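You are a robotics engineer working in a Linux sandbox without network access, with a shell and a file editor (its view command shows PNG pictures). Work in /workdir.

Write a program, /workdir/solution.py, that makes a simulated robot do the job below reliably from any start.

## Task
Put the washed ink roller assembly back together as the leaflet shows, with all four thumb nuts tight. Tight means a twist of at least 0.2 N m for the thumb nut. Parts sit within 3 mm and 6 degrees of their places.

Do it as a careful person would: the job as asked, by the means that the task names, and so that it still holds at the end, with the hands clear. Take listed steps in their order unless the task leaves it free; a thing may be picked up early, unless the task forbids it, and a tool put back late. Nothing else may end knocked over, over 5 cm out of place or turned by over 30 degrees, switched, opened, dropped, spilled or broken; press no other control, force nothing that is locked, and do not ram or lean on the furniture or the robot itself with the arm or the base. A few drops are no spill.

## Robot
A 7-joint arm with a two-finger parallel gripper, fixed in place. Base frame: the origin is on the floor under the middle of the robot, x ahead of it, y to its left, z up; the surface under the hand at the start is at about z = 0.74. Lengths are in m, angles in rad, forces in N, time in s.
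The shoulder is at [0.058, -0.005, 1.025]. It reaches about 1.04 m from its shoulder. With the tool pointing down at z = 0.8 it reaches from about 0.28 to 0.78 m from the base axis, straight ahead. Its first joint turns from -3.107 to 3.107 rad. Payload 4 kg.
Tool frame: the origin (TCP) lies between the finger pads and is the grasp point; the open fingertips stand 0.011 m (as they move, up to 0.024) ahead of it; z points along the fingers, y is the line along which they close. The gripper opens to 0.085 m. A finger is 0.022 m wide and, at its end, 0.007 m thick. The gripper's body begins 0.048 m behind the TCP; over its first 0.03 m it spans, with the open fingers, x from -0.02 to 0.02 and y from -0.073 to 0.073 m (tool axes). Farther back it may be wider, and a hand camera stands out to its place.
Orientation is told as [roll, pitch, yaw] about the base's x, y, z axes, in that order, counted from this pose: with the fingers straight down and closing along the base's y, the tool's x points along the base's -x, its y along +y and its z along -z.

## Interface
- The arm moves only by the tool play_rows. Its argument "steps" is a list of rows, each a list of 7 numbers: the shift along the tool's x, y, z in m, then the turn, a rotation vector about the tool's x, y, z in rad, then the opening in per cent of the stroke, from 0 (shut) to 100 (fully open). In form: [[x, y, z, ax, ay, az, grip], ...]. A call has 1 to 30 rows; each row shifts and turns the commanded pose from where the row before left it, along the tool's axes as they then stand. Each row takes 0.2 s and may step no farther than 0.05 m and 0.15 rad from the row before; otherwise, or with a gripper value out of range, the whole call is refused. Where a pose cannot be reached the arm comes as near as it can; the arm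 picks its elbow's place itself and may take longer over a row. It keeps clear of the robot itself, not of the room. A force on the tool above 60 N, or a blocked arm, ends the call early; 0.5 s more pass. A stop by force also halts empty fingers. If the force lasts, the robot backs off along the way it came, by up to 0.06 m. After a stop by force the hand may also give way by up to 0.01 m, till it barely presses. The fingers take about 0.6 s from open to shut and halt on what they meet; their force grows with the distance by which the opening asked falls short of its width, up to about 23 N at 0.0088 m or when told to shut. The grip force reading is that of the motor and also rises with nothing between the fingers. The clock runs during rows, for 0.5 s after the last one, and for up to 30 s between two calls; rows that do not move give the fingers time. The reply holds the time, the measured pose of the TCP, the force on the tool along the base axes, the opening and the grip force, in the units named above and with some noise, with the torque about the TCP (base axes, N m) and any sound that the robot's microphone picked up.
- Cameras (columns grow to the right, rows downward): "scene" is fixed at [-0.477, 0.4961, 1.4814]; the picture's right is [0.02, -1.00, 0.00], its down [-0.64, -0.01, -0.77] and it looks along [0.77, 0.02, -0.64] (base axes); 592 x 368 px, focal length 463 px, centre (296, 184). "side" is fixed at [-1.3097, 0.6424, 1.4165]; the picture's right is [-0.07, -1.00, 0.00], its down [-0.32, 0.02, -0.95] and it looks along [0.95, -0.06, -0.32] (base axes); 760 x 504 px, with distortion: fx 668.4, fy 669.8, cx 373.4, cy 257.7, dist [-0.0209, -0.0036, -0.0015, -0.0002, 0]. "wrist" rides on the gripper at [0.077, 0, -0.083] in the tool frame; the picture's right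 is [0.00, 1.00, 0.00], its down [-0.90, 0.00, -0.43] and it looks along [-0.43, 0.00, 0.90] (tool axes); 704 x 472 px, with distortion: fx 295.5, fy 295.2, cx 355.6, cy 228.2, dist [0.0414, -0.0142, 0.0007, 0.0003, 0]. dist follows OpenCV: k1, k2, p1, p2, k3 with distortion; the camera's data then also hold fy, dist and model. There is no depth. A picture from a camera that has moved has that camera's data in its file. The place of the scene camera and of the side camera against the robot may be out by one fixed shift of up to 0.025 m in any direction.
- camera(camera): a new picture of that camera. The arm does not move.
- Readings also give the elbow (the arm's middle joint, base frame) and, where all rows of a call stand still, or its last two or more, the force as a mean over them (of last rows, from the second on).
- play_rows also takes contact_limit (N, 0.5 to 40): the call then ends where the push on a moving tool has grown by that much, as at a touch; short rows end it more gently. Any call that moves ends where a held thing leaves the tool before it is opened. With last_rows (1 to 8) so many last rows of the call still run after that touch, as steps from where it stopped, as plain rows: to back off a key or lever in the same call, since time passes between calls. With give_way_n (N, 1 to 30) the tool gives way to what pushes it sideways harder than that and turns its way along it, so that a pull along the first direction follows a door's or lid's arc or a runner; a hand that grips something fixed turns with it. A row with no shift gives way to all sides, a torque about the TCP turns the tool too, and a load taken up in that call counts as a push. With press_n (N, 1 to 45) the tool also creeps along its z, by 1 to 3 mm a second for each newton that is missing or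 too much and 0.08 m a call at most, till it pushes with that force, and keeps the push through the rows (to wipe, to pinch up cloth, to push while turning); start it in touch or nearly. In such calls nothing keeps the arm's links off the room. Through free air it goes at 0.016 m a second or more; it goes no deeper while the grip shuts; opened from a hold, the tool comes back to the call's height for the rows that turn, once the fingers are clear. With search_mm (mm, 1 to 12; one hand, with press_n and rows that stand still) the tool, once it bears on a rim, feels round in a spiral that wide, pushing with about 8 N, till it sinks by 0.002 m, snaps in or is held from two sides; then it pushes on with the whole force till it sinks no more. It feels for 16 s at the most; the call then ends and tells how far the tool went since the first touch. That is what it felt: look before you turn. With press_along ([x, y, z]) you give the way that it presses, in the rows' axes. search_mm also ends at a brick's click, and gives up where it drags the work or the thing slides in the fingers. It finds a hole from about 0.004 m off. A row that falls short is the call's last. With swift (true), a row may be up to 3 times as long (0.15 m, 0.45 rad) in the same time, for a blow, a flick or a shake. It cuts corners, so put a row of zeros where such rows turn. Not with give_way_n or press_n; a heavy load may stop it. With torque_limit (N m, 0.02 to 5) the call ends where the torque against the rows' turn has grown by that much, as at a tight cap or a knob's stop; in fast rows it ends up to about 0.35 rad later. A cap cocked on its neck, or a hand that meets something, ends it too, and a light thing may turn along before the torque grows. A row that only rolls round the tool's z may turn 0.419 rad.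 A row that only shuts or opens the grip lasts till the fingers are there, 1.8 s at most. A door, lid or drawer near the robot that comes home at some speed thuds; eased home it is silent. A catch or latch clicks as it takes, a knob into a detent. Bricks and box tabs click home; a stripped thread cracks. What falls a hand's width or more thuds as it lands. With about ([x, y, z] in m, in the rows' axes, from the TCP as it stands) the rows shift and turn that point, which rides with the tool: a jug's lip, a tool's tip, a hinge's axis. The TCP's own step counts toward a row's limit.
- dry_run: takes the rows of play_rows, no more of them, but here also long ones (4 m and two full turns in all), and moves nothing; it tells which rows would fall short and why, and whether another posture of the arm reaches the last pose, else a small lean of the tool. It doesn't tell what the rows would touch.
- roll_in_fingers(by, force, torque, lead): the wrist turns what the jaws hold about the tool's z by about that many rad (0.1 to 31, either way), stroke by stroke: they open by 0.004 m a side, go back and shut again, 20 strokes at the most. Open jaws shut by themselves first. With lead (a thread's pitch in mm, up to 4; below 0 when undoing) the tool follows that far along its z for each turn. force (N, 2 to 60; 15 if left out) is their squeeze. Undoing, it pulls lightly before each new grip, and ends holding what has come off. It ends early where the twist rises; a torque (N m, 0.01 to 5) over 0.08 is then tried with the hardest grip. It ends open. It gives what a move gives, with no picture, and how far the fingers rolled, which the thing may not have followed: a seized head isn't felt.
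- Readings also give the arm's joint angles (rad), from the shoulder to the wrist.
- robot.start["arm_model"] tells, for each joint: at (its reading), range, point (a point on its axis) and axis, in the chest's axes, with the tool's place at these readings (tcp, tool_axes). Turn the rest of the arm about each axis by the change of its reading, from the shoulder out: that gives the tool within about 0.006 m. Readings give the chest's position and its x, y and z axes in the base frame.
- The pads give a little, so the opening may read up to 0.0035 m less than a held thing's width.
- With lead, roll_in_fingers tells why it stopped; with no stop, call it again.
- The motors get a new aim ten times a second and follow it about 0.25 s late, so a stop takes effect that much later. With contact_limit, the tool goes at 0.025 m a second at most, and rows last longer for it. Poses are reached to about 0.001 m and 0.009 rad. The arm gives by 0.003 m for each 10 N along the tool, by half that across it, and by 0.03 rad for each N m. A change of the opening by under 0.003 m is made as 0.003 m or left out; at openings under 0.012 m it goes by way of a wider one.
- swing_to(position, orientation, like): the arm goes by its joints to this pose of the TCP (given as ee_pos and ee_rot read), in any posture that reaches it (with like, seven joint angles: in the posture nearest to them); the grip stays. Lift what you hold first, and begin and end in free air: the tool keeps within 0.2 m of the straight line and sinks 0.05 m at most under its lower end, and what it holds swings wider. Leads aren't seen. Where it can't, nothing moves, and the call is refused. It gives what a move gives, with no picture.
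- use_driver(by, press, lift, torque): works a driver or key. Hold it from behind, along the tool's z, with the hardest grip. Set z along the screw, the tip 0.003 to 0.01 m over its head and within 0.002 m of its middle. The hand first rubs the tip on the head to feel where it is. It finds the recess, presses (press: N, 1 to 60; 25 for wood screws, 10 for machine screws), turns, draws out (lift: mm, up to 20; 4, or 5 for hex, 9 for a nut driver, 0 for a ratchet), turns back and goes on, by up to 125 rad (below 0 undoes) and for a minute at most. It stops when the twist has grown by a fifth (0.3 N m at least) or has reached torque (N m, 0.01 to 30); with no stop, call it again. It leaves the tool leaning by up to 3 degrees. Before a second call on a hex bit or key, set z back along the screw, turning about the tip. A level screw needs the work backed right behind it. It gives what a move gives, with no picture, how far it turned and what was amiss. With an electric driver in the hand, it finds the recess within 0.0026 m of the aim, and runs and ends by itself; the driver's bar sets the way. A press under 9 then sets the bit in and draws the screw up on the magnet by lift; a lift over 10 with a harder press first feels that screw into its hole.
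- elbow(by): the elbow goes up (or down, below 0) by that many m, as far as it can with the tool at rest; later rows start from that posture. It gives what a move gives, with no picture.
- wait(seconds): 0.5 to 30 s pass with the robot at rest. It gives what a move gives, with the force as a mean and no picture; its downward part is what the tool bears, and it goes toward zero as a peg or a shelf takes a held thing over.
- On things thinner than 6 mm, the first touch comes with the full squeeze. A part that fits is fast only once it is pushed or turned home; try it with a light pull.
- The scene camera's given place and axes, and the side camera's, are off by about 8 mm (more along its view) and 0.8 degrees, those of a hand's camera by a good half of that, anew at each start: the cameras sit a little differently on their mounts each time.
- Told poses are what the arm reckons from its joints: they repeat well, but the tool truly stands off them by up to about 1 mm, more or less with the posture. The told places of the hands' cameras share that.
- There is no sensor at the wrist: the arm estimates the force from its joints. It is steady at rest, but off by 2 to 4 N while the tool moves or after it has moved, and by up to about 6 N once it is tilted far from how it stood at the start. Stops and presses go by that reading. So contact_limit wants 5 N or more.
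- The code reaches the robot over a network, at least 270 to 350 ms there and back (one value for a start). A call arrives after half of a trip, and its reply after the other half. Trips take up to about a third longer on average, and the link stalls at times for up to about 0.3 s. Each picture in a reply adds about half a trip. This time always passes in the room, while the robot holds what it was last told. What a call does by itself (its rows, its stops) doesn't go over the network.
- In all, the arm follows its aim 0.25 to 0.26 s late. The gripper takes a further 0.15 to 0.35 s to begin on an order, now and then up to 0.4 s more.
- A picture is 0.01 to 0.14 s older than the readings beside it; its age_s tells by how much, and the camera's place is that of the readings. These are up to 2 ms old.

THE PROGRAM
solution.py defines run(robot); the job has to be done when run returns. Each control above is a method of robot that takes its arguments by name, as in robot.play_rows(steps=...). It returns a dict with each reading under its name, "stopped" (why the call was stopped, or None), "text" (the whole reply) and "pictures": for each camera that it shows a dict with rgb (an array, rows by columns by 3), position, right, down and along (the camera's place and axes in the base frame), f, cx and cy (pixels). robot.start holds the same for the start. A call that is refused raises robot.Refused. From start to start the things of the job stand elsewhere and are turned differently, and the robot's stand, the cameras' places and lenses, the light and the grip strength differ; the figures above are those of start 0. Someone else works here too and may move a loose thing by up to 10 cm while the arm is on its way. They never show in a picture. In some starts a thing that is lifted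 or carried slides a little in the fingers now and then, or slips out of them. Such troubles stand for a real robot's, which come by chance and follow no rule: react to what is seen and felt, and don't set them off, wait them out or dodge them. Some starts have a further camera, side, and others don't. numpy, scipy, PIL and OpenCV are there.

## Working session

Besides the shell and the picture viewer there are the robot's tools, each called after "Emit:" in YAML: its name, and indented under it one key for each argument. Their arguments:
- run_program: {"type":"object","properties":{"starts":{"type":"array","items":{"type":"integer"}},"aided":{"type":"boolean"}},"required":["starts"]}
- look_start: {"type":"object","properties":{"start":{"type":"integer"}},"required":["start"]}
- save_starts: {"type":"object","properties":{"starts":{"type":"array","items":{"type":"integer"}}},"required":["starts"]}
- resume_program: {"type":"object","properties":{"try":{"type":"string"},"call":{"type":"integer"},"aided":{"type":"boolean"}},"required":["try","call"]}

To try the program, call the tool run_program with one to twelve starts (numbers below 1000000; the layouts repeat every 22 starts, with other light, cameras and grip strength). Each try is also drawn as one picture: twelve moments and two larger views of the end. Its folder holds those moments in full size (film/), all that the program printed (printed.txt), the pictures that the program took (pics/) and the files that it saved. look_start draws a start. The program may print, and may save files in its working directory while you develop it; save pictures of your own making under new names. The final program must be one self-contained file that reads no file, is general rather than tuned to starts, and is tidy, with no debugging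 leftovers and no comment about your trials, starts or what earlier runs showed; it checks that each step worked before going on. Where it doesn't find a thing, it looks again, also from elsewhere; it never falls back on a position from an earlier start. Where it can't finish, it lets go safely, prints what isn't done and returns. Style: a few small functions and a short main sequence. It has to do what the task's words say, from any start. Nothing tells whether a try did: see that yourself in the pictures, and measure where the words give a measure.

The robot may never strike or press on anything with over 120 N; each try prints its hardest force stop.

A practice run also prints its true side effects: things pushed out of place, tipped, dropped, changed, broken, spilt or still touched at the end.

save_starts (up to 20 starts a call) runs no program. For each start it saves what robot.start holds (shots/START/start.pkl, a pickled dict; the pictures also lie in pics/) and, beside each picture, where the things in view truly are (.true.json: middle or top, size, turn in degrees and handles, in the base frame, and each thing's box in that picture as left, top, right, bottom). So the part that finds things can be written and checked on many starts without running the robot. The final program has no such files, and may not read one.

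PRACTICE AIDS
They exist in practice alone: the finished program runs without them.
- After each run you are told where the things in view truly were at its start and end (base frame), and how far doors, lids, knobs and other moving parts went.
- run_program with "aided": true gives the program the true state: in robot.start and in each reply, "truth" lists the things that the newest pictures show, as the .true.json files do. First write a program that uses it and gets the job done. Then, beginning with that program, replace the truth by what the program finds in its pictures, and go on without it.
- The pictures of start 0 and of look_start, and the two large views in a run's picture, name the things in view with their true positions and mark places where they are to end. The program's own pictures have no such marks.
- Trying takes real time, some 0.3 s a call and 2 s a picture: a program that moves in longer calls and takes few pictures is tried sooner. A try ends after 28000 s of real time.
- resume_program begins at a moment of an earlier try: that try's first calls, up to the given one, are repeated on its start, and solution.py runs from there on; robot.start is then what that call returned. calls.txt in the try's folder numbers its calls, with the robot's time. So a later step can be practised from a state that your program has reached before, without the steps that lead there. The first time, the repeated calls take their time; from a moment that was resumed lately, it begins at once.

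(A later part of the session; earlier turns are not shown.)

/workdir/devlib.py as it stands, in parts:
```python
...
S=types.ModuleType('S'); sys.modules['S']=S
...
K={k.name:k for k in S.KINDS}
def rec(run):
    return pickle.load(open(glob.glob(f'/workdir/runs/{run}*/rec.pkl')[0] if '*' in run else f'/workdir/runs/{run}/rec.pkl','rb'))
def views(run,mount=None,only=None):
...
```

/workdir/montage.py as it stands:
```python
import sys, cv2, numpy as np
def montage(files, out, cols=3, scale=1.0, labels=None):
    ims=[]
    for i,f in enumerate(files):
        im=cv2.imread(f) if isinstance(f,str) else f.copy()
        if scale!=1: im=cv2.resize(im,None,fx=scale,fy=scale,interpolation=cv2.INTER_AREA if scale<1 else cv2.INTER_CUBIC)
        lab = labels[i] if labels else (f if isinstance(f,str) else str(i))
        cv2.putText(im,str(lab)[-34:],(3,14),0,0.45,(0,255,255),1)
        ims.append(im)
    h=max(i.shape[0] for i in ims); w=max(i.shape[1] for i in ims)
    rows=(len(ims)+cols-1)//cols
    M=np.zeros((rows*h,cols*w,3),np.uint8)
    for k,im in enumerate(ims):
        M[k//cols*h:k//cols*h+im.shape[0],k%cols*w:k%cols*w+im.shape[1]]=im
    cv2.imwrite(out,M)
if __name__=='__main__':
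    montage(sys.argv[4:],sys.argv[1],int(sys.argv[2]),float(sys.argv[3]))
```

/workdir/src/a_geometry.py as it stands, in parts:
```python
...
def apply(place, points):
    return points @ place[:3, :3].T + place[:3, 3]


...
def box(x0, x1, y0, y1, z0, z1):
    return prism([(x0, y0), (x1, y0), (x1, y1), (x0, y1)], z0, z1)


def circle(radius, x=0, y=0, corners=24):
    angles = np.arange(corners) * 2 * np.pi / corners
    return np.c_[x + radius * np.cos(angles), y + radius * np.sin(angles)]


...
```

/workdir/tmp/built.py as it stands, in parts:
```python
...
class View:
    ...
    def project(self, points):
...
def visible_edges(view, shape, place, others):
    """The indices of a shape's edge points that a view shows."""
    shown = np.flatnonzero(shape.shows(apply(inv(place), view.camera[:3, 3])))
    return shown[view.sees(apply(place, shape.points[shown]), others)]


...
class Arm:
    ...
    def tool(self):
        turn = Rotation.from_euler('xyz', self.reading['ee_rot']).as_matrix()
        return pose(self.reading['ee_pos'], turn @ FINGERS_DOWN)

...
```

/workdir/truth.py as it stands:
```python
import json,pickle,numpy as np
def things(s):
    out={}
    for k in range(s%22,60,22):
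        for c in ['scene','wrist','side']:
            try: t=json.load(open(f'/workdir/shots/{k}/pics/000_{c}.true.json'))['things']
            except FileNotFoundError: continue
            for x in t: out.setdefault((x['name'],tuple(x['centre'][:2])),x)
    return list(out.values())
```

```bash
cd /workdir && sed -n '12,100p' runs/010_start50/trace.txt | cut -c1-250
```

```text
12 play_rows 6  t19 [ 0.5028 -0.3433  1.0406] F [-0.4, 0.3, 1.4] Mz 0.08 op 85.1 q3,7 0.32 1.70 elb 1.36  
13 camera {'camera': 'wrist'}
   # cal (0.5970 0.0177 0.7400 y10.0) d(1.5 0.5 -3.0)mm (-0.1 -0.1 -0.2)deg match 0.00
   # find leaflet [('(0.7217 0.0073 0.7400 y0.2)', 0.51)] cpu 1.1
14 play_rows 13  t26 [0.5973 0.0178 0.8168] F [0.8, -0.2, 0.6] Mz 0.22 op 19.6 q3,7 0.11 1.67 elb 1.32  
15 play_rows 12 {'contact_limit': 7} t29 [0.5971 0.0173 0.778 ] F [-0.5, -0.7, 1.5] Mz 0.03 op 19.6 q3,7 0.11 1.70 elb 1.31 stopped in row 10: the force on the tool changed by as much as was asked; the commanded pose now lies on the row's line, as fa
   # feel short 11.7 d(-0.4 0.1 -11.7)mm (-0.2 0.2 0.2)deg
16 play_rows 3  t31 [0.5974 0.0176 0.8184] F [-0.4, -1.0, -0.3] Mz -0.08 op 19.6 q3,7 0.12 1.68 elb 1.32  
17 play_rows 6  t33 [0.5697 0.0459 0.9289] F [-0.1, 0.4, -1.1] Mz 0.0 op 85.1 q3,7 -0.09 2.20 elb 1.38  
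18 camera {'camera': 'wrist'}
   # cal (0.5964 0.0154 0.7397 y9.7) d(0.2 3.3 -2.2)mm (0.0 -0.1 0.1)deg match 0.58
19 play_rows 9  t36 [0.6099 0.0553 0.9291] F [-0.8, -1.3, 0.5] Mz 0.07 op 85.1 q3,7 0.19 1.23 elb 1.35  
20 camera {'camera': 'wrist'}
   # cal (0.5961 0.0160 0.7397 y9.8) d(0.8 2.9 -2.4)mm (0.0 -0.2 0.0)deg match 0.57
21 play_rows 10  t40 [0.6359 0.0189 0.93  ] F [-0.9, -0.3, 1.0] Mz 0.09 op 85.1 q3,7 0.48 0.23 elb 1.33  
22 camera {'camera': 'wrist'}
   # cal (0.5964 0.0165 0.7397 y9.9) d(1.5 2.6 -2.5)mm (0.1 -0.2 -0.0)deg match 0.59
23 play_rows 10  t44 [ 0.6123 -0.0183  0.931 ] F [-1.3, 0.3, -0.2] Mz 0.08 op 85.1 q3,7 0.77 -0.76 elb 1.33  
24 camera {'camera': 'wrist'}
   # cal (0.5964 0.0167 0.7397 y9.9) d(1.4 2.3 -2.6)mm (0.0 -0.2 -0.1)deg match 0.51
25 play_rows 9  t47 [ 0.5719 -0.0127  0.9305] F [-0.9, 1.2, 0.8] Mz 0.1 op 85.1 q3,7 1.07 -1.69 elb 1.32  
26 camera {'camera': 'wrist'}
   # cal (0.5965 0.0167 0.7397 y9.9) d(1.4 2.1 -2.5)mm (0.0 -0.2 -0.0)deg match 0.58
   # find leaflet [('(0.7238 0.0043 0.7397 y0.8)', 0.49)] cpu 2.6
   # find rack [('(0.4896 -0.2473 0.7397 y90.0)', 0.55)] cpu 3.0
   # find rubber roller [('(0.4887 -0.2467 0.7687 y90.0)', 0.55), ('(0.4136 -0.2467 0.7687 y89.9)', 0.47)] cpu 1.2
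   # find copper roller [] cpu 1.2
   # find drip pan [('(0.4102 0.0430 0.7397 y-43.1)', 0.56)] cpu 1.8
   # find keeper bar [('(0.4537 0.5192 0.7397 y-12.0)', 0.76), ('(0.5545 0.3265 0.7397 y10.5)', 0.69)] cpu 1.9
   # find bronze bearing [('(0.4553 0.2829 0.7397 y97.9)', 0.55), ('(0.4392 0.1399 0.7397 y-65.5)', 0.54), ('(0.5612 0.1994 0.7397 y-20.7)', 0.51), ('(0.6012 0.3906 0.7397 y43.2)', 0.47)] cpu 1.9
   # find nylon bearing [('(0.6392 0.2474 0.7397 y29.4)', 0.51), ('(0.8256 0.2681 0.7397 y79.7)', 0.43)] cpu 1.9
   # find thumb nut [('(0.6234 -0.3876 0.7397 y-0.1)', 0.75), ('(0.4826 0.4271 0.7397 y0.8)', 0.71), ('(0.6831 0.4413 0.7397 y0.2)', 0.71), ('(0.5593 -0.3905 0.7397 y0.1)', 0.67)] cpu 1.0
   # == draw_frame_near
   # == fit_part drip pan 
   # == pick drip pan(0.4102 0.0430 0.7397 y-43.1) lean 0
27 play_rows 13  t68 [0.41   0.0436 0.8314] F [-0.6, 0.6, -0.5] Mz -0.04 op 66.4 q3,7 0.64 -0.36 elb 1.39  
28 camera {'camera': 'wrist'}
   # see drip pan (0.4090 0.0428 0.7397 y-42.9) d(-0.7 -1.0 -0.0)mm (-0.0 -0.0 0.2)deg match 0.69
29 play_rows 7 {'contact_limit': 7} t73 [0.4089 0.0429 0.7664] F [0.3, 0.6, 1.8] Mz 0.18 op 66.4 q3,7 0.47 -0.23 elb 1.36  
   # feel short 0.3 d(-0.1 0.0 0.3)mm (-0.3 0.3 0.3)deg
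30 play_rows 1  t75 [0.41   0.0426 0.7682] F [-0.6, 0.3, 4.7] Mz 0.11 op 2.8 q3,7 0.47 -0.23 elb 1.36  ['mean force: [-0.14, 0.56, 3.66]']
31 play_rows 1  t77 [0.4098 0.0424 0.7683] F [-1.0, 0.3, 0.4] Mz 0.08 op 66.4 q3,7 0.47 -0.23 elb 1.36  ['mean force: [-1.02, 0.38, 0.7]']
32 play_rows 4  t79 [0.4086 0.0422 0.8302] F [0.0, -0.7, 1.1] Mz 0.08 op 66.4 q3,7 0.63 -0.37 elb 1.39  
   # !! Trouble in pick the drip pan could not be gripped
33 play_rows 20  t84 [0.4054 0.0952 0.926 ] F [-1.8, 1.4, -0.1] Mz -0.03 op 85.1 q3,7 0.08 1.40 elb 1.43  
34 camera {'camera': 'wrist'}
35 play_rows 25  t90 [ 0.4198 -0.009   0.9258] F [0.2, -1.0, 1.3] Mz 0.14 op 85.1 q3,7 0.79 -1.03 elb 1.42  
36 camera {'camera': 'wrist'}
   # find drip pan [('(0.4141 0.0746 0.7397 y-43.0)', 0.58)] cpu 0.3
   # == pick drip pan(0.4141 0.0746 0.7397 y-43.0) lean 0
37 play_rows 6  t93 [0.4135 0.0755 0.8313] F [-0.9, -0.2, -0.5] Mz 0.07 op 66.4 q3,7 0.48 -0.58 elb 1.40  
38 camera {'camera': 'wrist'}
   # see drip pan (0.4139 0.0751 0.7397 y-43.0) d(-0.6 0.2 -0.0)mm (-0.0 -0.0 -0.1)deg match 0.64
39 play_rows 7 {'contact_limit': 7} t98 [0.414  0.0744 0.7665] F [-1.0, -0.5, 0.7] Mz 0.01 op 66.4 q3,7 0.34 -0.46 elb 1.36  
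   # feel short 0.8 d(0.6 0.5 0.2)mm (0.2 -0.2 0.2)deg
40 play_rows 1  t100 [0.4141 0.0745 0.7672] F [-1.3, -0.4, 0.7] Mz 0.05 op 56.0 q3,7 0.34 -0.47 elb 1.36  ['mean force: [-1.31, -0.45, 0.81]']
41 play_rows 4  t101 [0.414  0.0744 0.7972] F [-0.2, -0.8, -1.0] Mz -0.03 op 56.0 q3,7 0.41 -0.52 elb 1.38  
   # == insert 
42 play_rows 16  t106 [0.5973 0.0172 0.8004] F [-0.8, -0.2, -0.6] Mz 0.08 op 56.0 q3,7 0.26 0.34 elb 1.31  
43 camera {'camera': 'wrist'}
   # held drip pan tool-frame shift (-3.8 0.0 4.0) turn -2.0 match 0.51 nominal 0.33
   # see roller frame (0.5966 0.0167 0.7397 y9.8) d(0.1 -0.0 -0.0)mm (-0.0 0.0 -0.1)deg match 0.62
44 play_rows 6 {'contact_limit': 7} t108 [0.5993 0.0169 0.7872] F [-0.9, 0.6, 2.9] Mz 0.12 op 56.0 q3,7 0.25 0.35 elb 1.31  
   # feel short 2.0 d(-0.4 0.2 -1.9)mm (-0.2 -0.6 -0.4)deg
45 play_rows 1  t110 [0.5994 0.0169 0.7857] F [0.1, -0.4, -1.3] Mz 0.07 op 66.1 q3,7 0.25 0.36 elb 1.31  ['mean force: [-0.53, 0.08, 0.59]']
46 play_rows 4  t112 [0.599  0.0172 0.8354] F [-1.3, 0.1, 0.0] Mz -0.07 op 66.1 q3,7 0.27 0.34 elb 1.34  
   # == check drip pan(0.5966 0.0167 0.7537 y9.8)
47 camera {'camera': 'wrist'}
   # see roller frame (0.5965 0.0167 0.7397 y9.8) d(-0.1 0.0 -0.0)mm (0.0 0.0 0.0)deg match 0.59
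   # == fit_part bronze bearing 
   # == pick bronze bearing(0.5612 0.1994 0.7397 y-20.7) lean 0
48 play_rows 10  t115 [0.562  0.1991 0.8453] F [-0.6, -1.5, 0.4] Mz 0.09 op 28.8 q3,7 -0.01 0.83 elb 1.34  
49 camera {'camera': 'wrist'}
   # see bronze bearing (0.5616 0.1993 0.7397 y-19.4) d(0.3 0.1 -0.0)mm (-0.0 0.0 1.3)deg match 0.59
50 play_rows 7 {'contact_limit': 7} t120 [0.5614 0.1996 0.7791] F [-0.7, 1.1, 1.4] Mz 0.01 op 28.8 q3,7 0.00 0.85 elb 1.31  
   # feel short 1.0 d(0.2 -0.2 0.9)mm (0.1 -0.1 0.2)deg
51 play_rows 1  t121 [0.5616 0.1997 0.7795] F [-0.2, 1.4, 1.4] Mz 0.01 op 18.8 q3,7 0.00 0.85 elb 1.31  ['mean force: [-0.51, 1.23, 1.44]']
52 play_rows 4  t123 [0.5614 0.1994 0.8095] F [-2.1, 1.1, 0.7] Mz 0.0 op 18.8 q3,7 -0.00 0.85 elb 1.32  
   # == insert 
53 play_rows 26  t129 [ 0.5311 -0.0249  0.8705] F [-1.1, -1.3, -0.5] Mz 0.1 op 18.8 q3,7 0.69 -0.91 elb 1.36  
54 camera {'camera': 'wrist'}
   # held bronze bearing tool-frame shift (-7.3 0.0 8.9) turn -5.2 match 0.44 nominal 0.12
   # see roller frame (0.5961 0.0170 0.7397 y9.8) d(-0.3 0.3 -0.0)mm (0.0 0.0 -0.1)deg match 0.64
55 play_rows 22 {'contact_limit': 7} t133 [ 0.5302 -0.0267  0.8565] F [0.0, -0.2, 1.8] Mz 0.09 op 18.8 q3,7 0.75 -0.96 elb 1.35 stopped in row 11: the force on the tool changed by as much as was asked; the commanded pose now lies on the row's line, a
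   # feel short 26.6 d(2.2 0.4 -26.5)mm (0.1 0.0 -0.2)deg
56 play_rows 3 {'press_n': 10, 'search_mm': 3, 'press_along': [-0.09187027357905986, 0.0019915406405628874, 0.9957689925873299]} t151 [ 0.5272 -0.0262  0.8563] F [0.9, -2.6, 6.3] Mz 0.1 op 18.8 q3,7 0.73 -0.97 elb 1.35  ['mean force: [-0.72, -0.52, 7
57 play_rows 3  t152 [ 0.5293 -0.0268  0.8775] F [-0.4, -1.2, -1.0] Mz 0.13 op 18.8 q3,7 0.75 -1.00 elb 1.36  
   # !! Trouble in insert the bronze bearing did not go in
   # == insert 
```

```bash
cd /workdir && cat > t7.py <<'E'
from devlib import *
def heldviews(run):
    R=rec(run); ev=[e for e in R['events'] if e[0]=='held']; V=views(run,only={e[1] for e in ev})
    return [(e[1],K[e[2]],V[e[1]],e[3],e[4]) for e in ev]
def two(v,kind,a,b,s=4,box=(270,130,440,330)):
    im=cv2.resize(v.rgb[...,::-1],None,fx=s,fy=s,interpolation=cv2.INTER_CUBIC).copy()
    for P,c in ((a,(0,0,255)),(b,(255,0,0))):
        if P is None: continue
        P=v.tool@P; i=S.visible_edges(v,kind.shape,P,[])
        for p in (v.project(S.apply(P,kind.shape.points[i]))+.5)*s-.5: cv2.circle(im,(int(p[0]*8),int(p[1]*8)),10,c,-1,cv2.LINE_AA,3)
    return im[box[1]*s:box[3]*s,box[0]*s:box[2]*s][::-1,::-1].copy()
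if __name__=='__main__':
    H=heldviews('010_start44'); G=heldviews('010_start50')
    L=[H[1],H[2],H[4],H[6],G[1]]
    montage([two(v,k,a,None,4,(290,240,420,390)) for n,k,v,a,b in L]+[two(v,k,None,b,4,(290,240,420,390)) for n,k,v,a,b in L],'tmp/a.png',5,0.75)
E
python t7.py
```

```text
(no output)
```

View /workdir/tmp/a.png

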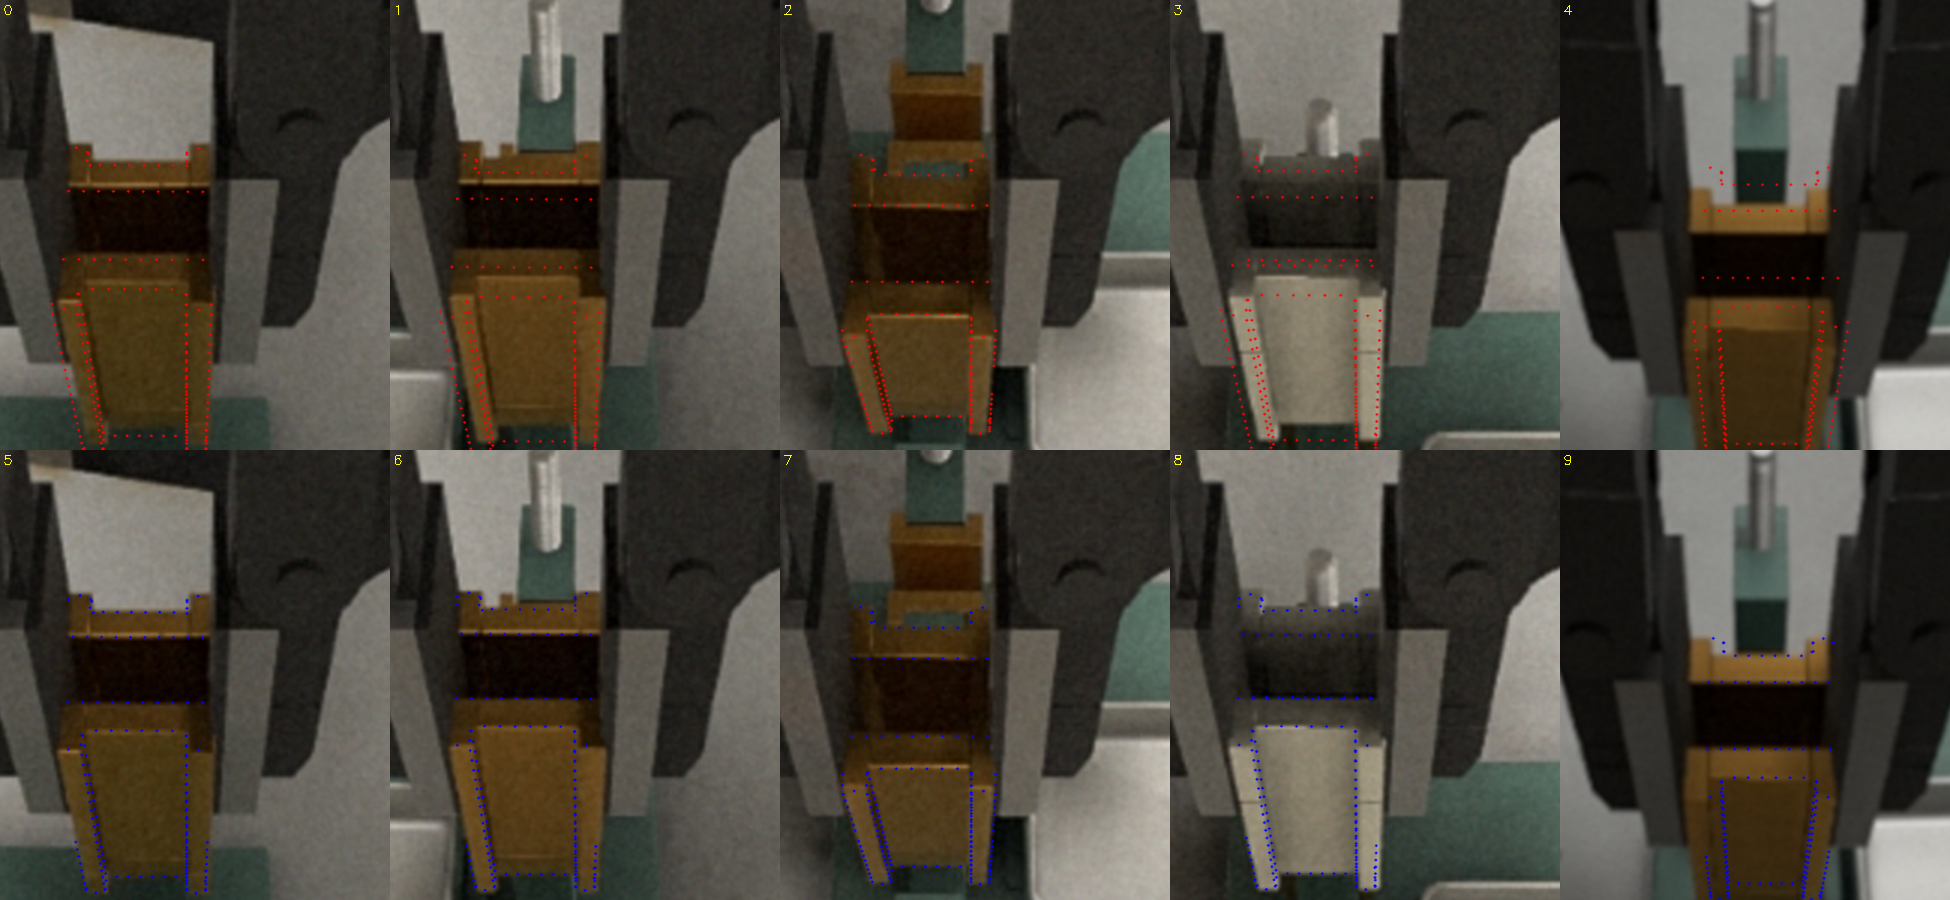

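```bash
cd /workdir && ls -la . src dev && wc -l src/*.py && cat src/a_geometry.py src/b_kinds.py
```

```text
.:
total 168
drwxr-xr-x  9 agent agent  4096 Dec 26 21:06 .
drwxr-xr-x 22 root  root   4096 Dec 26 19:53 ..
drwxr-xr-x  2 agent agent  4096 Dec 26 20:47 dev
-rw-r--r--  1 agent agent  3249 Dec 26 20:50 devlib.py
-rw-r--r--  1 agent agent  2793 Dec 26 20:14 lib0.py
-rw-r--r--  1 agent agent   563 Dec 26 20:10 m1.py
-rw-r--r--  1 agent agent  2013 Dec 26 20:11 m2.py
-rw-r--r--  1 agent agent  2216 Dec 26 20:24 m3.py
-rw-r--r--  1 agent agent  8251 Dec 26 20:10 meas.py
-rw-r--r--  1 agent agent   337 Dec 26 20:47 mk.py
-rw-r--r--  1 agent agent   852 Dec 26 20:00 montage.py
drwxr-xr-x  2 agent agent  4096 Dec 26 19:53 pics
drwxr-xr-x 22 agent agent  4096 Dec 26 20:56 runs
drwxr-xr-x 42 agent agent  4096 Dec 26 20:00 shots
-rw-r--r--  1 agent agent 59092 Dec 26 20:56 solution.py
drwxr-xr-x  2 agent agent  4096 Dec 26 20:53 src
drwxr-xr-x  3 agent agent  4096 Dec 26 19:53 start0
-rw-r--r--  1 agent agent   905 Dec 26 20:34 t1.py
-rw-r--r--  1 agent agent  1620 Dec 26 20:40 t2.py
-rw-r--r--  1 agent agent  1123 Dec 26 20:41 t3.py
-rw-r--r--  1 agent agent   651 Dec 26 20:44 t4.py
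-rw-r--r--  1 agent agent  2295 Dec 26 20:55 t5.py
-rw-r--r--  1 agent agent   683 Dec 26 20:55 t6.py
-rw-r--r--  1 agent agent   931 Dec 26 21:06 t7.py
drwxr-xr-x  2 agent agent  4096 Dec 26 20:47 tmp
-rw-r--r--  1 agent agent   377 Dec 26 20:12 truth.py

dev:
total 16
drwxr-xr-x 2 agent agent 4096 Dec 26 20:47 .
drwxr-xr-x 9 agent agent 4096 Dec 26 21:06 ..
-rw-r--r-- 1 agent agent 5106 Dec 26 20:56 z_debug.py

src:
total 72
drwxr-xr-x 2 agent agent  4096 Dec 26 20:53 .
drwxr-xr-x 9 agent agent  4096 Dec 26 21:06 ..
-rw-r--r-- 1 agent agent  9274 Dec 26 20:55 a_geometry.py
-rw-r--r-- 1 agent agent  3638 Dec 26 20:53 b_kinds.py
-rw-r--r-- 1 agent agent 10968 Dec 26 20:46 c_vision.py
-rw-r--r-- 1 agent agent  6352 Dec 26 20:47 d_motion.py
-rw-r--r-- 1 agent agent  9804 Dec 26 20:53 e_bench.py
-rw-r--r-- 1 agent agent  6528 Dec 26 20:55 f_plan.py
-rw-r--r-- 1 agent agent  7422 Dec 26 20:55 g_job.py
  221 src/a_geometry.py
   74 src/b_kinds.py
  199 src/c_vision.py
  143 src/d_motion.py
  197 src/e_bench.py
  126 src/f_plan.py
  189 src/g_job.py
 1149 total
"""Reassemble the ink roller unit in the order of its leaflet.

Edge models of the parts are matched to the hand camera's pictures. Every part is looked at before
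it is gripped, measured again in the fingers over the frame, felt into its seat and then checked.
"""
from dataclasses import dataclass, field
from functools import lru_cache
from itertools import product
from typing import NamedTuple

import cv2
import numpy as np
from scipy.spatial import ConvexHull
from scipy.spatial.transform import Rotation

MM = 0.001
DEG = np.pi / 180
TABLE_Z = 0.74                           # first guess; measured with the frame
SHOULDER = np.array([0.06, 0.0, 1.025])
UPPER_ARM, FOREARM, WRIST_TO_TCP = 0.421, 0.314, 0.31
LONGEST_REACH = 0.724                    # from the shoulder to the wrist
FINGERS_DOWN = np.diag([-1.0, 1.0, -1.0])
CAMERA_PLACE, CAMERA_AXIS = np.array([0.077, 0, -0.083]), np.array([-0.43, 0, 0.9])


class Trouble(Exception):
    """A step that cannot be finished."""


# ---------------------------------------------------------------- poses

def pose(xyz=(0, 0, 0), turn=(0, 0, 0)):
    """A 4 x 4 pose from a position and a rotation vector or matrix."""
    out = np.eye(4)
    out[:3, 3] = xyz
    out[:3, :3] = turn if np.ndim(turn) == 2 else Rotation.from_rotvec(turn).as_matrix()
    return out


def spin(axis, angle):
    return pose(turn=np.eye(3)[axis] * angle)


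def raised(place, height):
    return pose((0, 0, height)) @ place


def apply(place, points):
    return points @ place[:3, :3].T + place[:3, 3]


def rotvec(place):
    return Rotation.from_matrix(place[:3, :3]).as_rotvec()


def unit(vectors):
    return vectors / (np.linalg.norm(vectors, axis=-1, keepdims=True) + 1e-12)


def apart(a, b):
    return np.linalg.norm(a[:3, 3] - b[:3, 3])


def angle_between(a, b):
    return np.arccos(np.clip(unit(a) @ unit(b), -1, 1))


inv = np.linalg.inv
UP = np.array([0.0, 0.0, 1.0])


# ---------------------------------------------------------------- shapes (sizes in mm)

def prism(outline, low, high, axis=2):
    """A convex outline drawn out along an axis: its planes, and its edges with their two normals."""
    flat = np.array(outline, float) * MM
    if np.linalg.det([flat[1] - flat[0], flat[2] - flat[1]]) < 0:
        flat = flat[::-1]
    low, high = sorted((low * MM, high * MM))
    bottom, top = (np.roll(np.c_[flat, np.full(len(flat), z)], axis + 1, 1) for z in (low, high))
    up = np.eye(3)[axis]
    sides = unit(np.cross(np.roll(top, -1, 0) - top, up))
    planes = np.r_[np.c_[sides, (sides * top).sum(1)], [[*up, high], [*-up, -low]]]
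    edges = []
    for i, side in enumerate(sides):
        j = (i + 1) % len(sides)
        edges += [(top[i], top[j], side, up), (bottom[i], bottom[j], side, -up),
                  (bottom[j], top[j], side, sides[j])]
    return planes, edges


def box(x0, x1, y0, y1, z0, z1):
    return prism([(x0, y0), (x1, y0), (x1, y1), (x0, y1)], z0, z1)


def circle(radius, x=0, y=0, corners=24):
    angles = np.arange(corners) * 2 * np.pi / corners
    return np.c_[x + radius * np.cos(angles), y + radius * np.sin(angles)]


def rounded(half_x, half_y, radius):
    arcs = [(np.sign(np.cos(a)), np.sign(np.sin(a)), a) for a in (np.arange(16) + 0.5) * np.pi / 8]
    return [(i * (half_x - radius) + radius * np.cos(a) / 0.98, j * (half_y - radius) + radius * np.sin(a) / 0.98)
            for i, j, a in arcs]


def marking(outline, height):
    """The edges of an outline that lies in an upward face, such as the rim of a hole."""
    return [(a, b, -side, up) for a, b, side, up in prism(outline, 0, height)[1][::3]]


class Shape:
    """A union of prisms, with points every `step` mm along the edges that show on it."""

    def __init__(self, prisms, step, marks=()):
        self.planes = np.vstack([planes for planes, _ in prisms])
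        self.first = np.cumsum([0] + [len(planes) for planes, _ in prisms[:-1]])
        rows = self._sample([edge for _, edges in prisms for edge in edges], step)
        filled = sum(self.distance(rows[:, 0] + 0.05 * MM * (i * rows[:, 2] + j * rows[:, 3])) < 0
                     for i, j in ((1, 1), (1, -1), (-1, 1)))
        rows = rows[filled % 2 == 0]
        if marks:
            rows = np.r_[rows, self._sample(marks, step)]
        self.points, self.tangents, self.face_a, self.face_b = rows.transpose(1, 0, 2)
        self.smooth = (self.face_a * self.face_b).sum(1) > 0.8
        self.size = np.linalg.norm(self.points, axis=1).max()
        spread = self.points[:, :2] / np.abs(self.points[:, :2]).max(0)
        self.side = np.c_[spread, -spread].argmax(1)

    @staticmethod
    def _sample(edges, step):
        rows = []
        for a, b, face_a, face_b in edges:
            count = max(1, round(np.linalg.norm(b - a) / (step * MM)))
            rows += [(a + (b - a) * (k + 0.5) / count, unit(b - a), face_a, face_b) for k in range(count)]
        return np.array(rows)

    def distance(self, points):
        """How far points lie outside (never overrated); below 0 inside."""
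        outside = points @ self.planes[:, :3].T - self.planes[:, 3]
        return np.maximum.reduceat(outside, self.first, axis=1).min(1)

    def hides(self, points, eye, grown):
        """Which of the points this shape, grown by a margin, hides from the eye."""
        slope = (eye - points) @ self.planes[:, :3].T + 1e-12
        crossing = (self.planes[:, 3] + grown - points @ self.planes[:, :3].T) / slope
        enter = np.maximum.reduceat(np.where(slope < 0, crossing, 0), self.first, axis=1)
        leave = np.minimum.reduceat(np.where(slope > 0, crossing, 1), self.first, axis=1)
        return (np.maximum(enter, 0) < leave).any(1)

    def shows(self, eye):
        """Which of its edge points show to the eye."""
        sight = eye - self.points
        outline = (sight * self.face_a).sum(1) * (sight * self.face_b).sum(1) < 0
        seen = outline | ~self.smooth
        seen[seen] = ~self.hides(self.points[seen], eye, -0.15 * MM)
        return seen


SIDES = (-1, 1)
CORNERS = list(product(SIDES, SIDES))
PLATE_TOP, SLOT_FLOOR, WALL_TOP, BAR_TOP, STUD_TOP = 14, 41, 77, 87, 98.5
WALL_X, SLOT_Y, STUD_Y = 72, 29, 56


def frame_shape():
    parts = [box(-99.6, 99.6, -74.6, 74.6, 0, PLATE_TOP)]
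    for i in SIDES:
        parts += [box(66 * i, 78 * i, -68, 68, PLATE_TOP, SLOT_FLOOR),
                  box(-29, 29, 29.6 * i, 33.3 * i, PLATE_TOP, 19), box(51.3 * i, 55 * i, -18, 18, PLATE_TOP, 19)]
    for i, j in CORNERS:
        parts += [box(66 * i, 78 * i, 10.5 * j, 18.5 * j, SLOT_FLOOR, WALL_TOP),
                  box(66 * i, 78 * i, 39.5 * j, 68 * j, SLOT_FLOOR, WALL_TOP),
                  prism(circle(3, WALL_X * i, STUD_Y * j, 12), WALL_TOP, STUD_TOP)]
    return Shape(parts, 4)


def bearing_shape(floor):
    parts = [box(-9.5, 9.5, -5.5, 5.5, 0, floor)] + [box(-9.5, 9.5, 5.5 * j, 10 * j, 0, 36) for j in SIDES]
    return Shape(parts + [box(6.5 * i, 9.5 * i, 10 * j, 13 * j, 0, 36) for i, j in CORNERS], 2)


def roller_shape(radius):
    return Shape([prism(circle(radius), -59.7, 59.7, axis=0), prism(circle(5, corners=16), -87.7, 87.7, axis=0)], 4)


def rack_shape():
    return Shape([box(-84, 84, -110, 110, 0, 6)] + [box(67 * i, 77 * i, -110, 110, 6, 31) for i in SIDES], 5)


def leaflet_shape():
    """A sheet that leans back by 30 degrees on its stand, with its printed rules and its dark panel."""
    up, across, face = np.array([0.5, 0, 0.866]), np.array([0, 1.0, 0]), np.array([-0.866, 0, 0.5])
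    level = [(s, -202, 202) for s in (11.5, 100, 188, 276)] + [(s, -147, -55) for s in (14, 83)]
    rising = [(y, 11.5, 276) for y in (-202, 0, 202)] + [(y, 14, 83) for y in (-147, -55)]
    rules = [((s * up + a * across) * MM, (s * up + b * across) * MM, up, face) for s, a, b in level]
    rules += [((a * up + y * across) * MM, (b * up + y * across) * MM, across, face) for y, a, b in rising]
    return Shape([prism([(2.6, 1.5), (261.5, 151), (260.5, 153), (1.6, 3.5)], -210, 210, axis=1)], 8, rules)


def tip_ahead(opening):
    """How far the fingertips stand ahead of the TCP; they swing forward as they shut."""
    return np.sqrt(0.0575 ** 2 - (opening / 2 - 0.0057) ** 2) - 0.033


@lru_cache(maxsize=None)
def hand_shape(opening_mm, whole=False):
    """The fingers in the tool frame; if whole, also the wrist, the camera and the box behind it."""
    half, tip = opening_mm / 2, tip_ahead(opening_mm * MM) / MM
    swing = np.arccos((half - 5.7) / 57.5) - 0.99
    y, z = 30.6 + 31.7 * np.cos(swing), -83.5 + 31.7 * np.sin(swing)     # the outer knuckle
    pad = [(half, tip), (half + 7.5, tip), (half + 15, tip - 38), (half, tip - 38)]
    outer = [(half, tip - 37), (half + 30, tip - 44), (y + 9, z + 4), (y + 6, z - 8), (30, -95), (0, -95)]
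    inner = [(half, tip - 41), (half + 13, tip - 38), (half + 17, tip - 47), (24, -84), (4, -80)]
    parts = [box(-36, 36, -36, 36, -110, -64)]
    for j, (outline, side) in product(SIDES, ((pad, 11), (outer, 14), (inner, 20))):
        parts.append(prism(np.array(outline)[ConvexHull(outline).vertices] * (j, 1), -side, side, axis=0))
    if whole:
        parts += [prism(circle(48, corners=10), -360, -95), box(40, 112, -26, 26, -140, -70),
                  box(-78, -30, -32, 32, -150, -85)]
    return Shape(parts, 7)


# ---------------------------------------------------------------- the things of the job

@dataclass(eq=False)
class Kind:
    name: str
    shape: Shape                # what it looks like
    bulk: Shape                 # what the hand keeps clear of
    colour: str
    cell: float                 # grid of the search over the table, mm
    levels: tuple               # heights of the edges that this search uses, mm
    count: int = 1
    across: int = 1             # its axis along which the fingers close to fit it
    depth: float = 0            # how far below its top the fingertips go, mm
    pitch: float = 22           # how far the hand may lean while it fits it, degrees
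    entry: float = 0            # height over its seat at which it can first meet something, mm
    drop: float = 0             # height over its seat from which it slides home by itself, mm
    lies: list = field(default_factory=lambda: [pose()])   # ways to rest on the table, the usual one first


@dataclass(eq=False)
class Thing:
    kind: Kind
    pose: np.ndarray
    seat: np.ndarray = None     # its place in the frame, once it is there


def block(half_x, half_y, low, high):
    return Shape([box(-half_x, half_x, -half_y, half_y, low, high)], 6)


def bearing_kind(name, floor, colour, count):
    return Kind(name, bearing_shape(floor), block(9.5, 13, 0, 36), colour, 1.5, (36,), count,
                across=0, depth=20, entry=36, drop=10)


def roller_kind(name, radius, colour, count, entry, drop):
    shape = roller_shape(radius)
    return Kind(name, shape, shape, colour, 3, (29,), count,
                depth=radius + 7, entry=entry, drop=drop, lies=[pose((0, 0, 29 * MM))])


FRAME = Kind('roller frame', frame_shape(), frame_shape(), 'green', 4, (PLATE_TOP, WALL_TOP))
LEAFLET = Kind('leaflet', leaflet_shape(), Shape([prism([(0, 0), (262, 151), (0, 190)], -210, 210, axis=1)], 12),
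               'any', 6, (6, 87, 163, 239, 261))
RACK = Kind('rack', rack_shape(), rack_shape(), 'warm', 4, (6, 31))
PAN = Kind('drip pan', Shape([prism(rounded(50, 28, 6), 0, 16)], 4, marking(rounded(48.5, 26.5, 4.5), 16)),
           block(50, 28, 0, 16), 'grey', 2.5, (16,), depth=9, entry=5)
BRONZE = bearing_kind('bronze bearing', 6, 'warm', 4)
NYLON = bearing_kind('nylon bearing', 24, 'grey', 2)
RUBBER = roller_kind('rubber roller', 18, 'blue', 2, entry=30, drop=6)
COPPER = roller_kind('copper roller', 15, 'warm', 1, entry=12, drop=10)
BAR = Kind('keeper bar', Shape([box(-68, 68, -9, 9, 0, 10)], 3,
                               [e for i in SIDES for e in marking(circle(4, STUD_Y * i, 0, 12), 10)]),
           block(68, 9, 0, 10), 'dark', 2.5, (10,), 2, depth=8, pitch=8, entry=21.5, drop=12)
NUT = Kind('thumb nut', Shape([prism(circle(13.5), 5, 14)], 3, marking(circle(3.3, corners=12), 14)),
           Shape([prism(circle(13, corners=12), 0, 14)], 6), 'warm', 1.5, (14,), 4, depth=10, pitch=8, entry=5.5)
KINDS = (FRAME, LEAFLET, RACK, RUBBER, COPPER, PAN, BAR, BRONZE, NYLON, NUT)

NUT_TRAVEL = 6              # how far a nut runs down its stud, mm


def seat_at(x, y, z, yaw=0):
    return pose(np.array([x, y, z]) * MM, (0, 0, yaw))


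STEPS = ([(PAN, seat_at(0, 0, PLATE_TOP))]
         + [(BRONZE, seat_at(WALL_X * i, SLOT_Y * j, SLOT_FLOOR)) for i, j in CORNERS]
         + [(NYLON, seat_at(WALL_X * i, 0, SLOT_FLOOR)) for i in SIDES]
         + [(RUBBER, seat_at(0, SLOT_Y * j, 52)) for j in SIDES]
         + [(COPPER, seat_at(0, 0, 70.2))]
         + [(BAR, seat_at(WALL_X * i, 0, WALL_TOP, np.pi / 2)) for i in SIDES]
         + [(NUT, seat_at(WALL_X * i, STUD_Y * j, BAR_TOP + NUT_TRAVEL)) for i, j in CORNERS])
```

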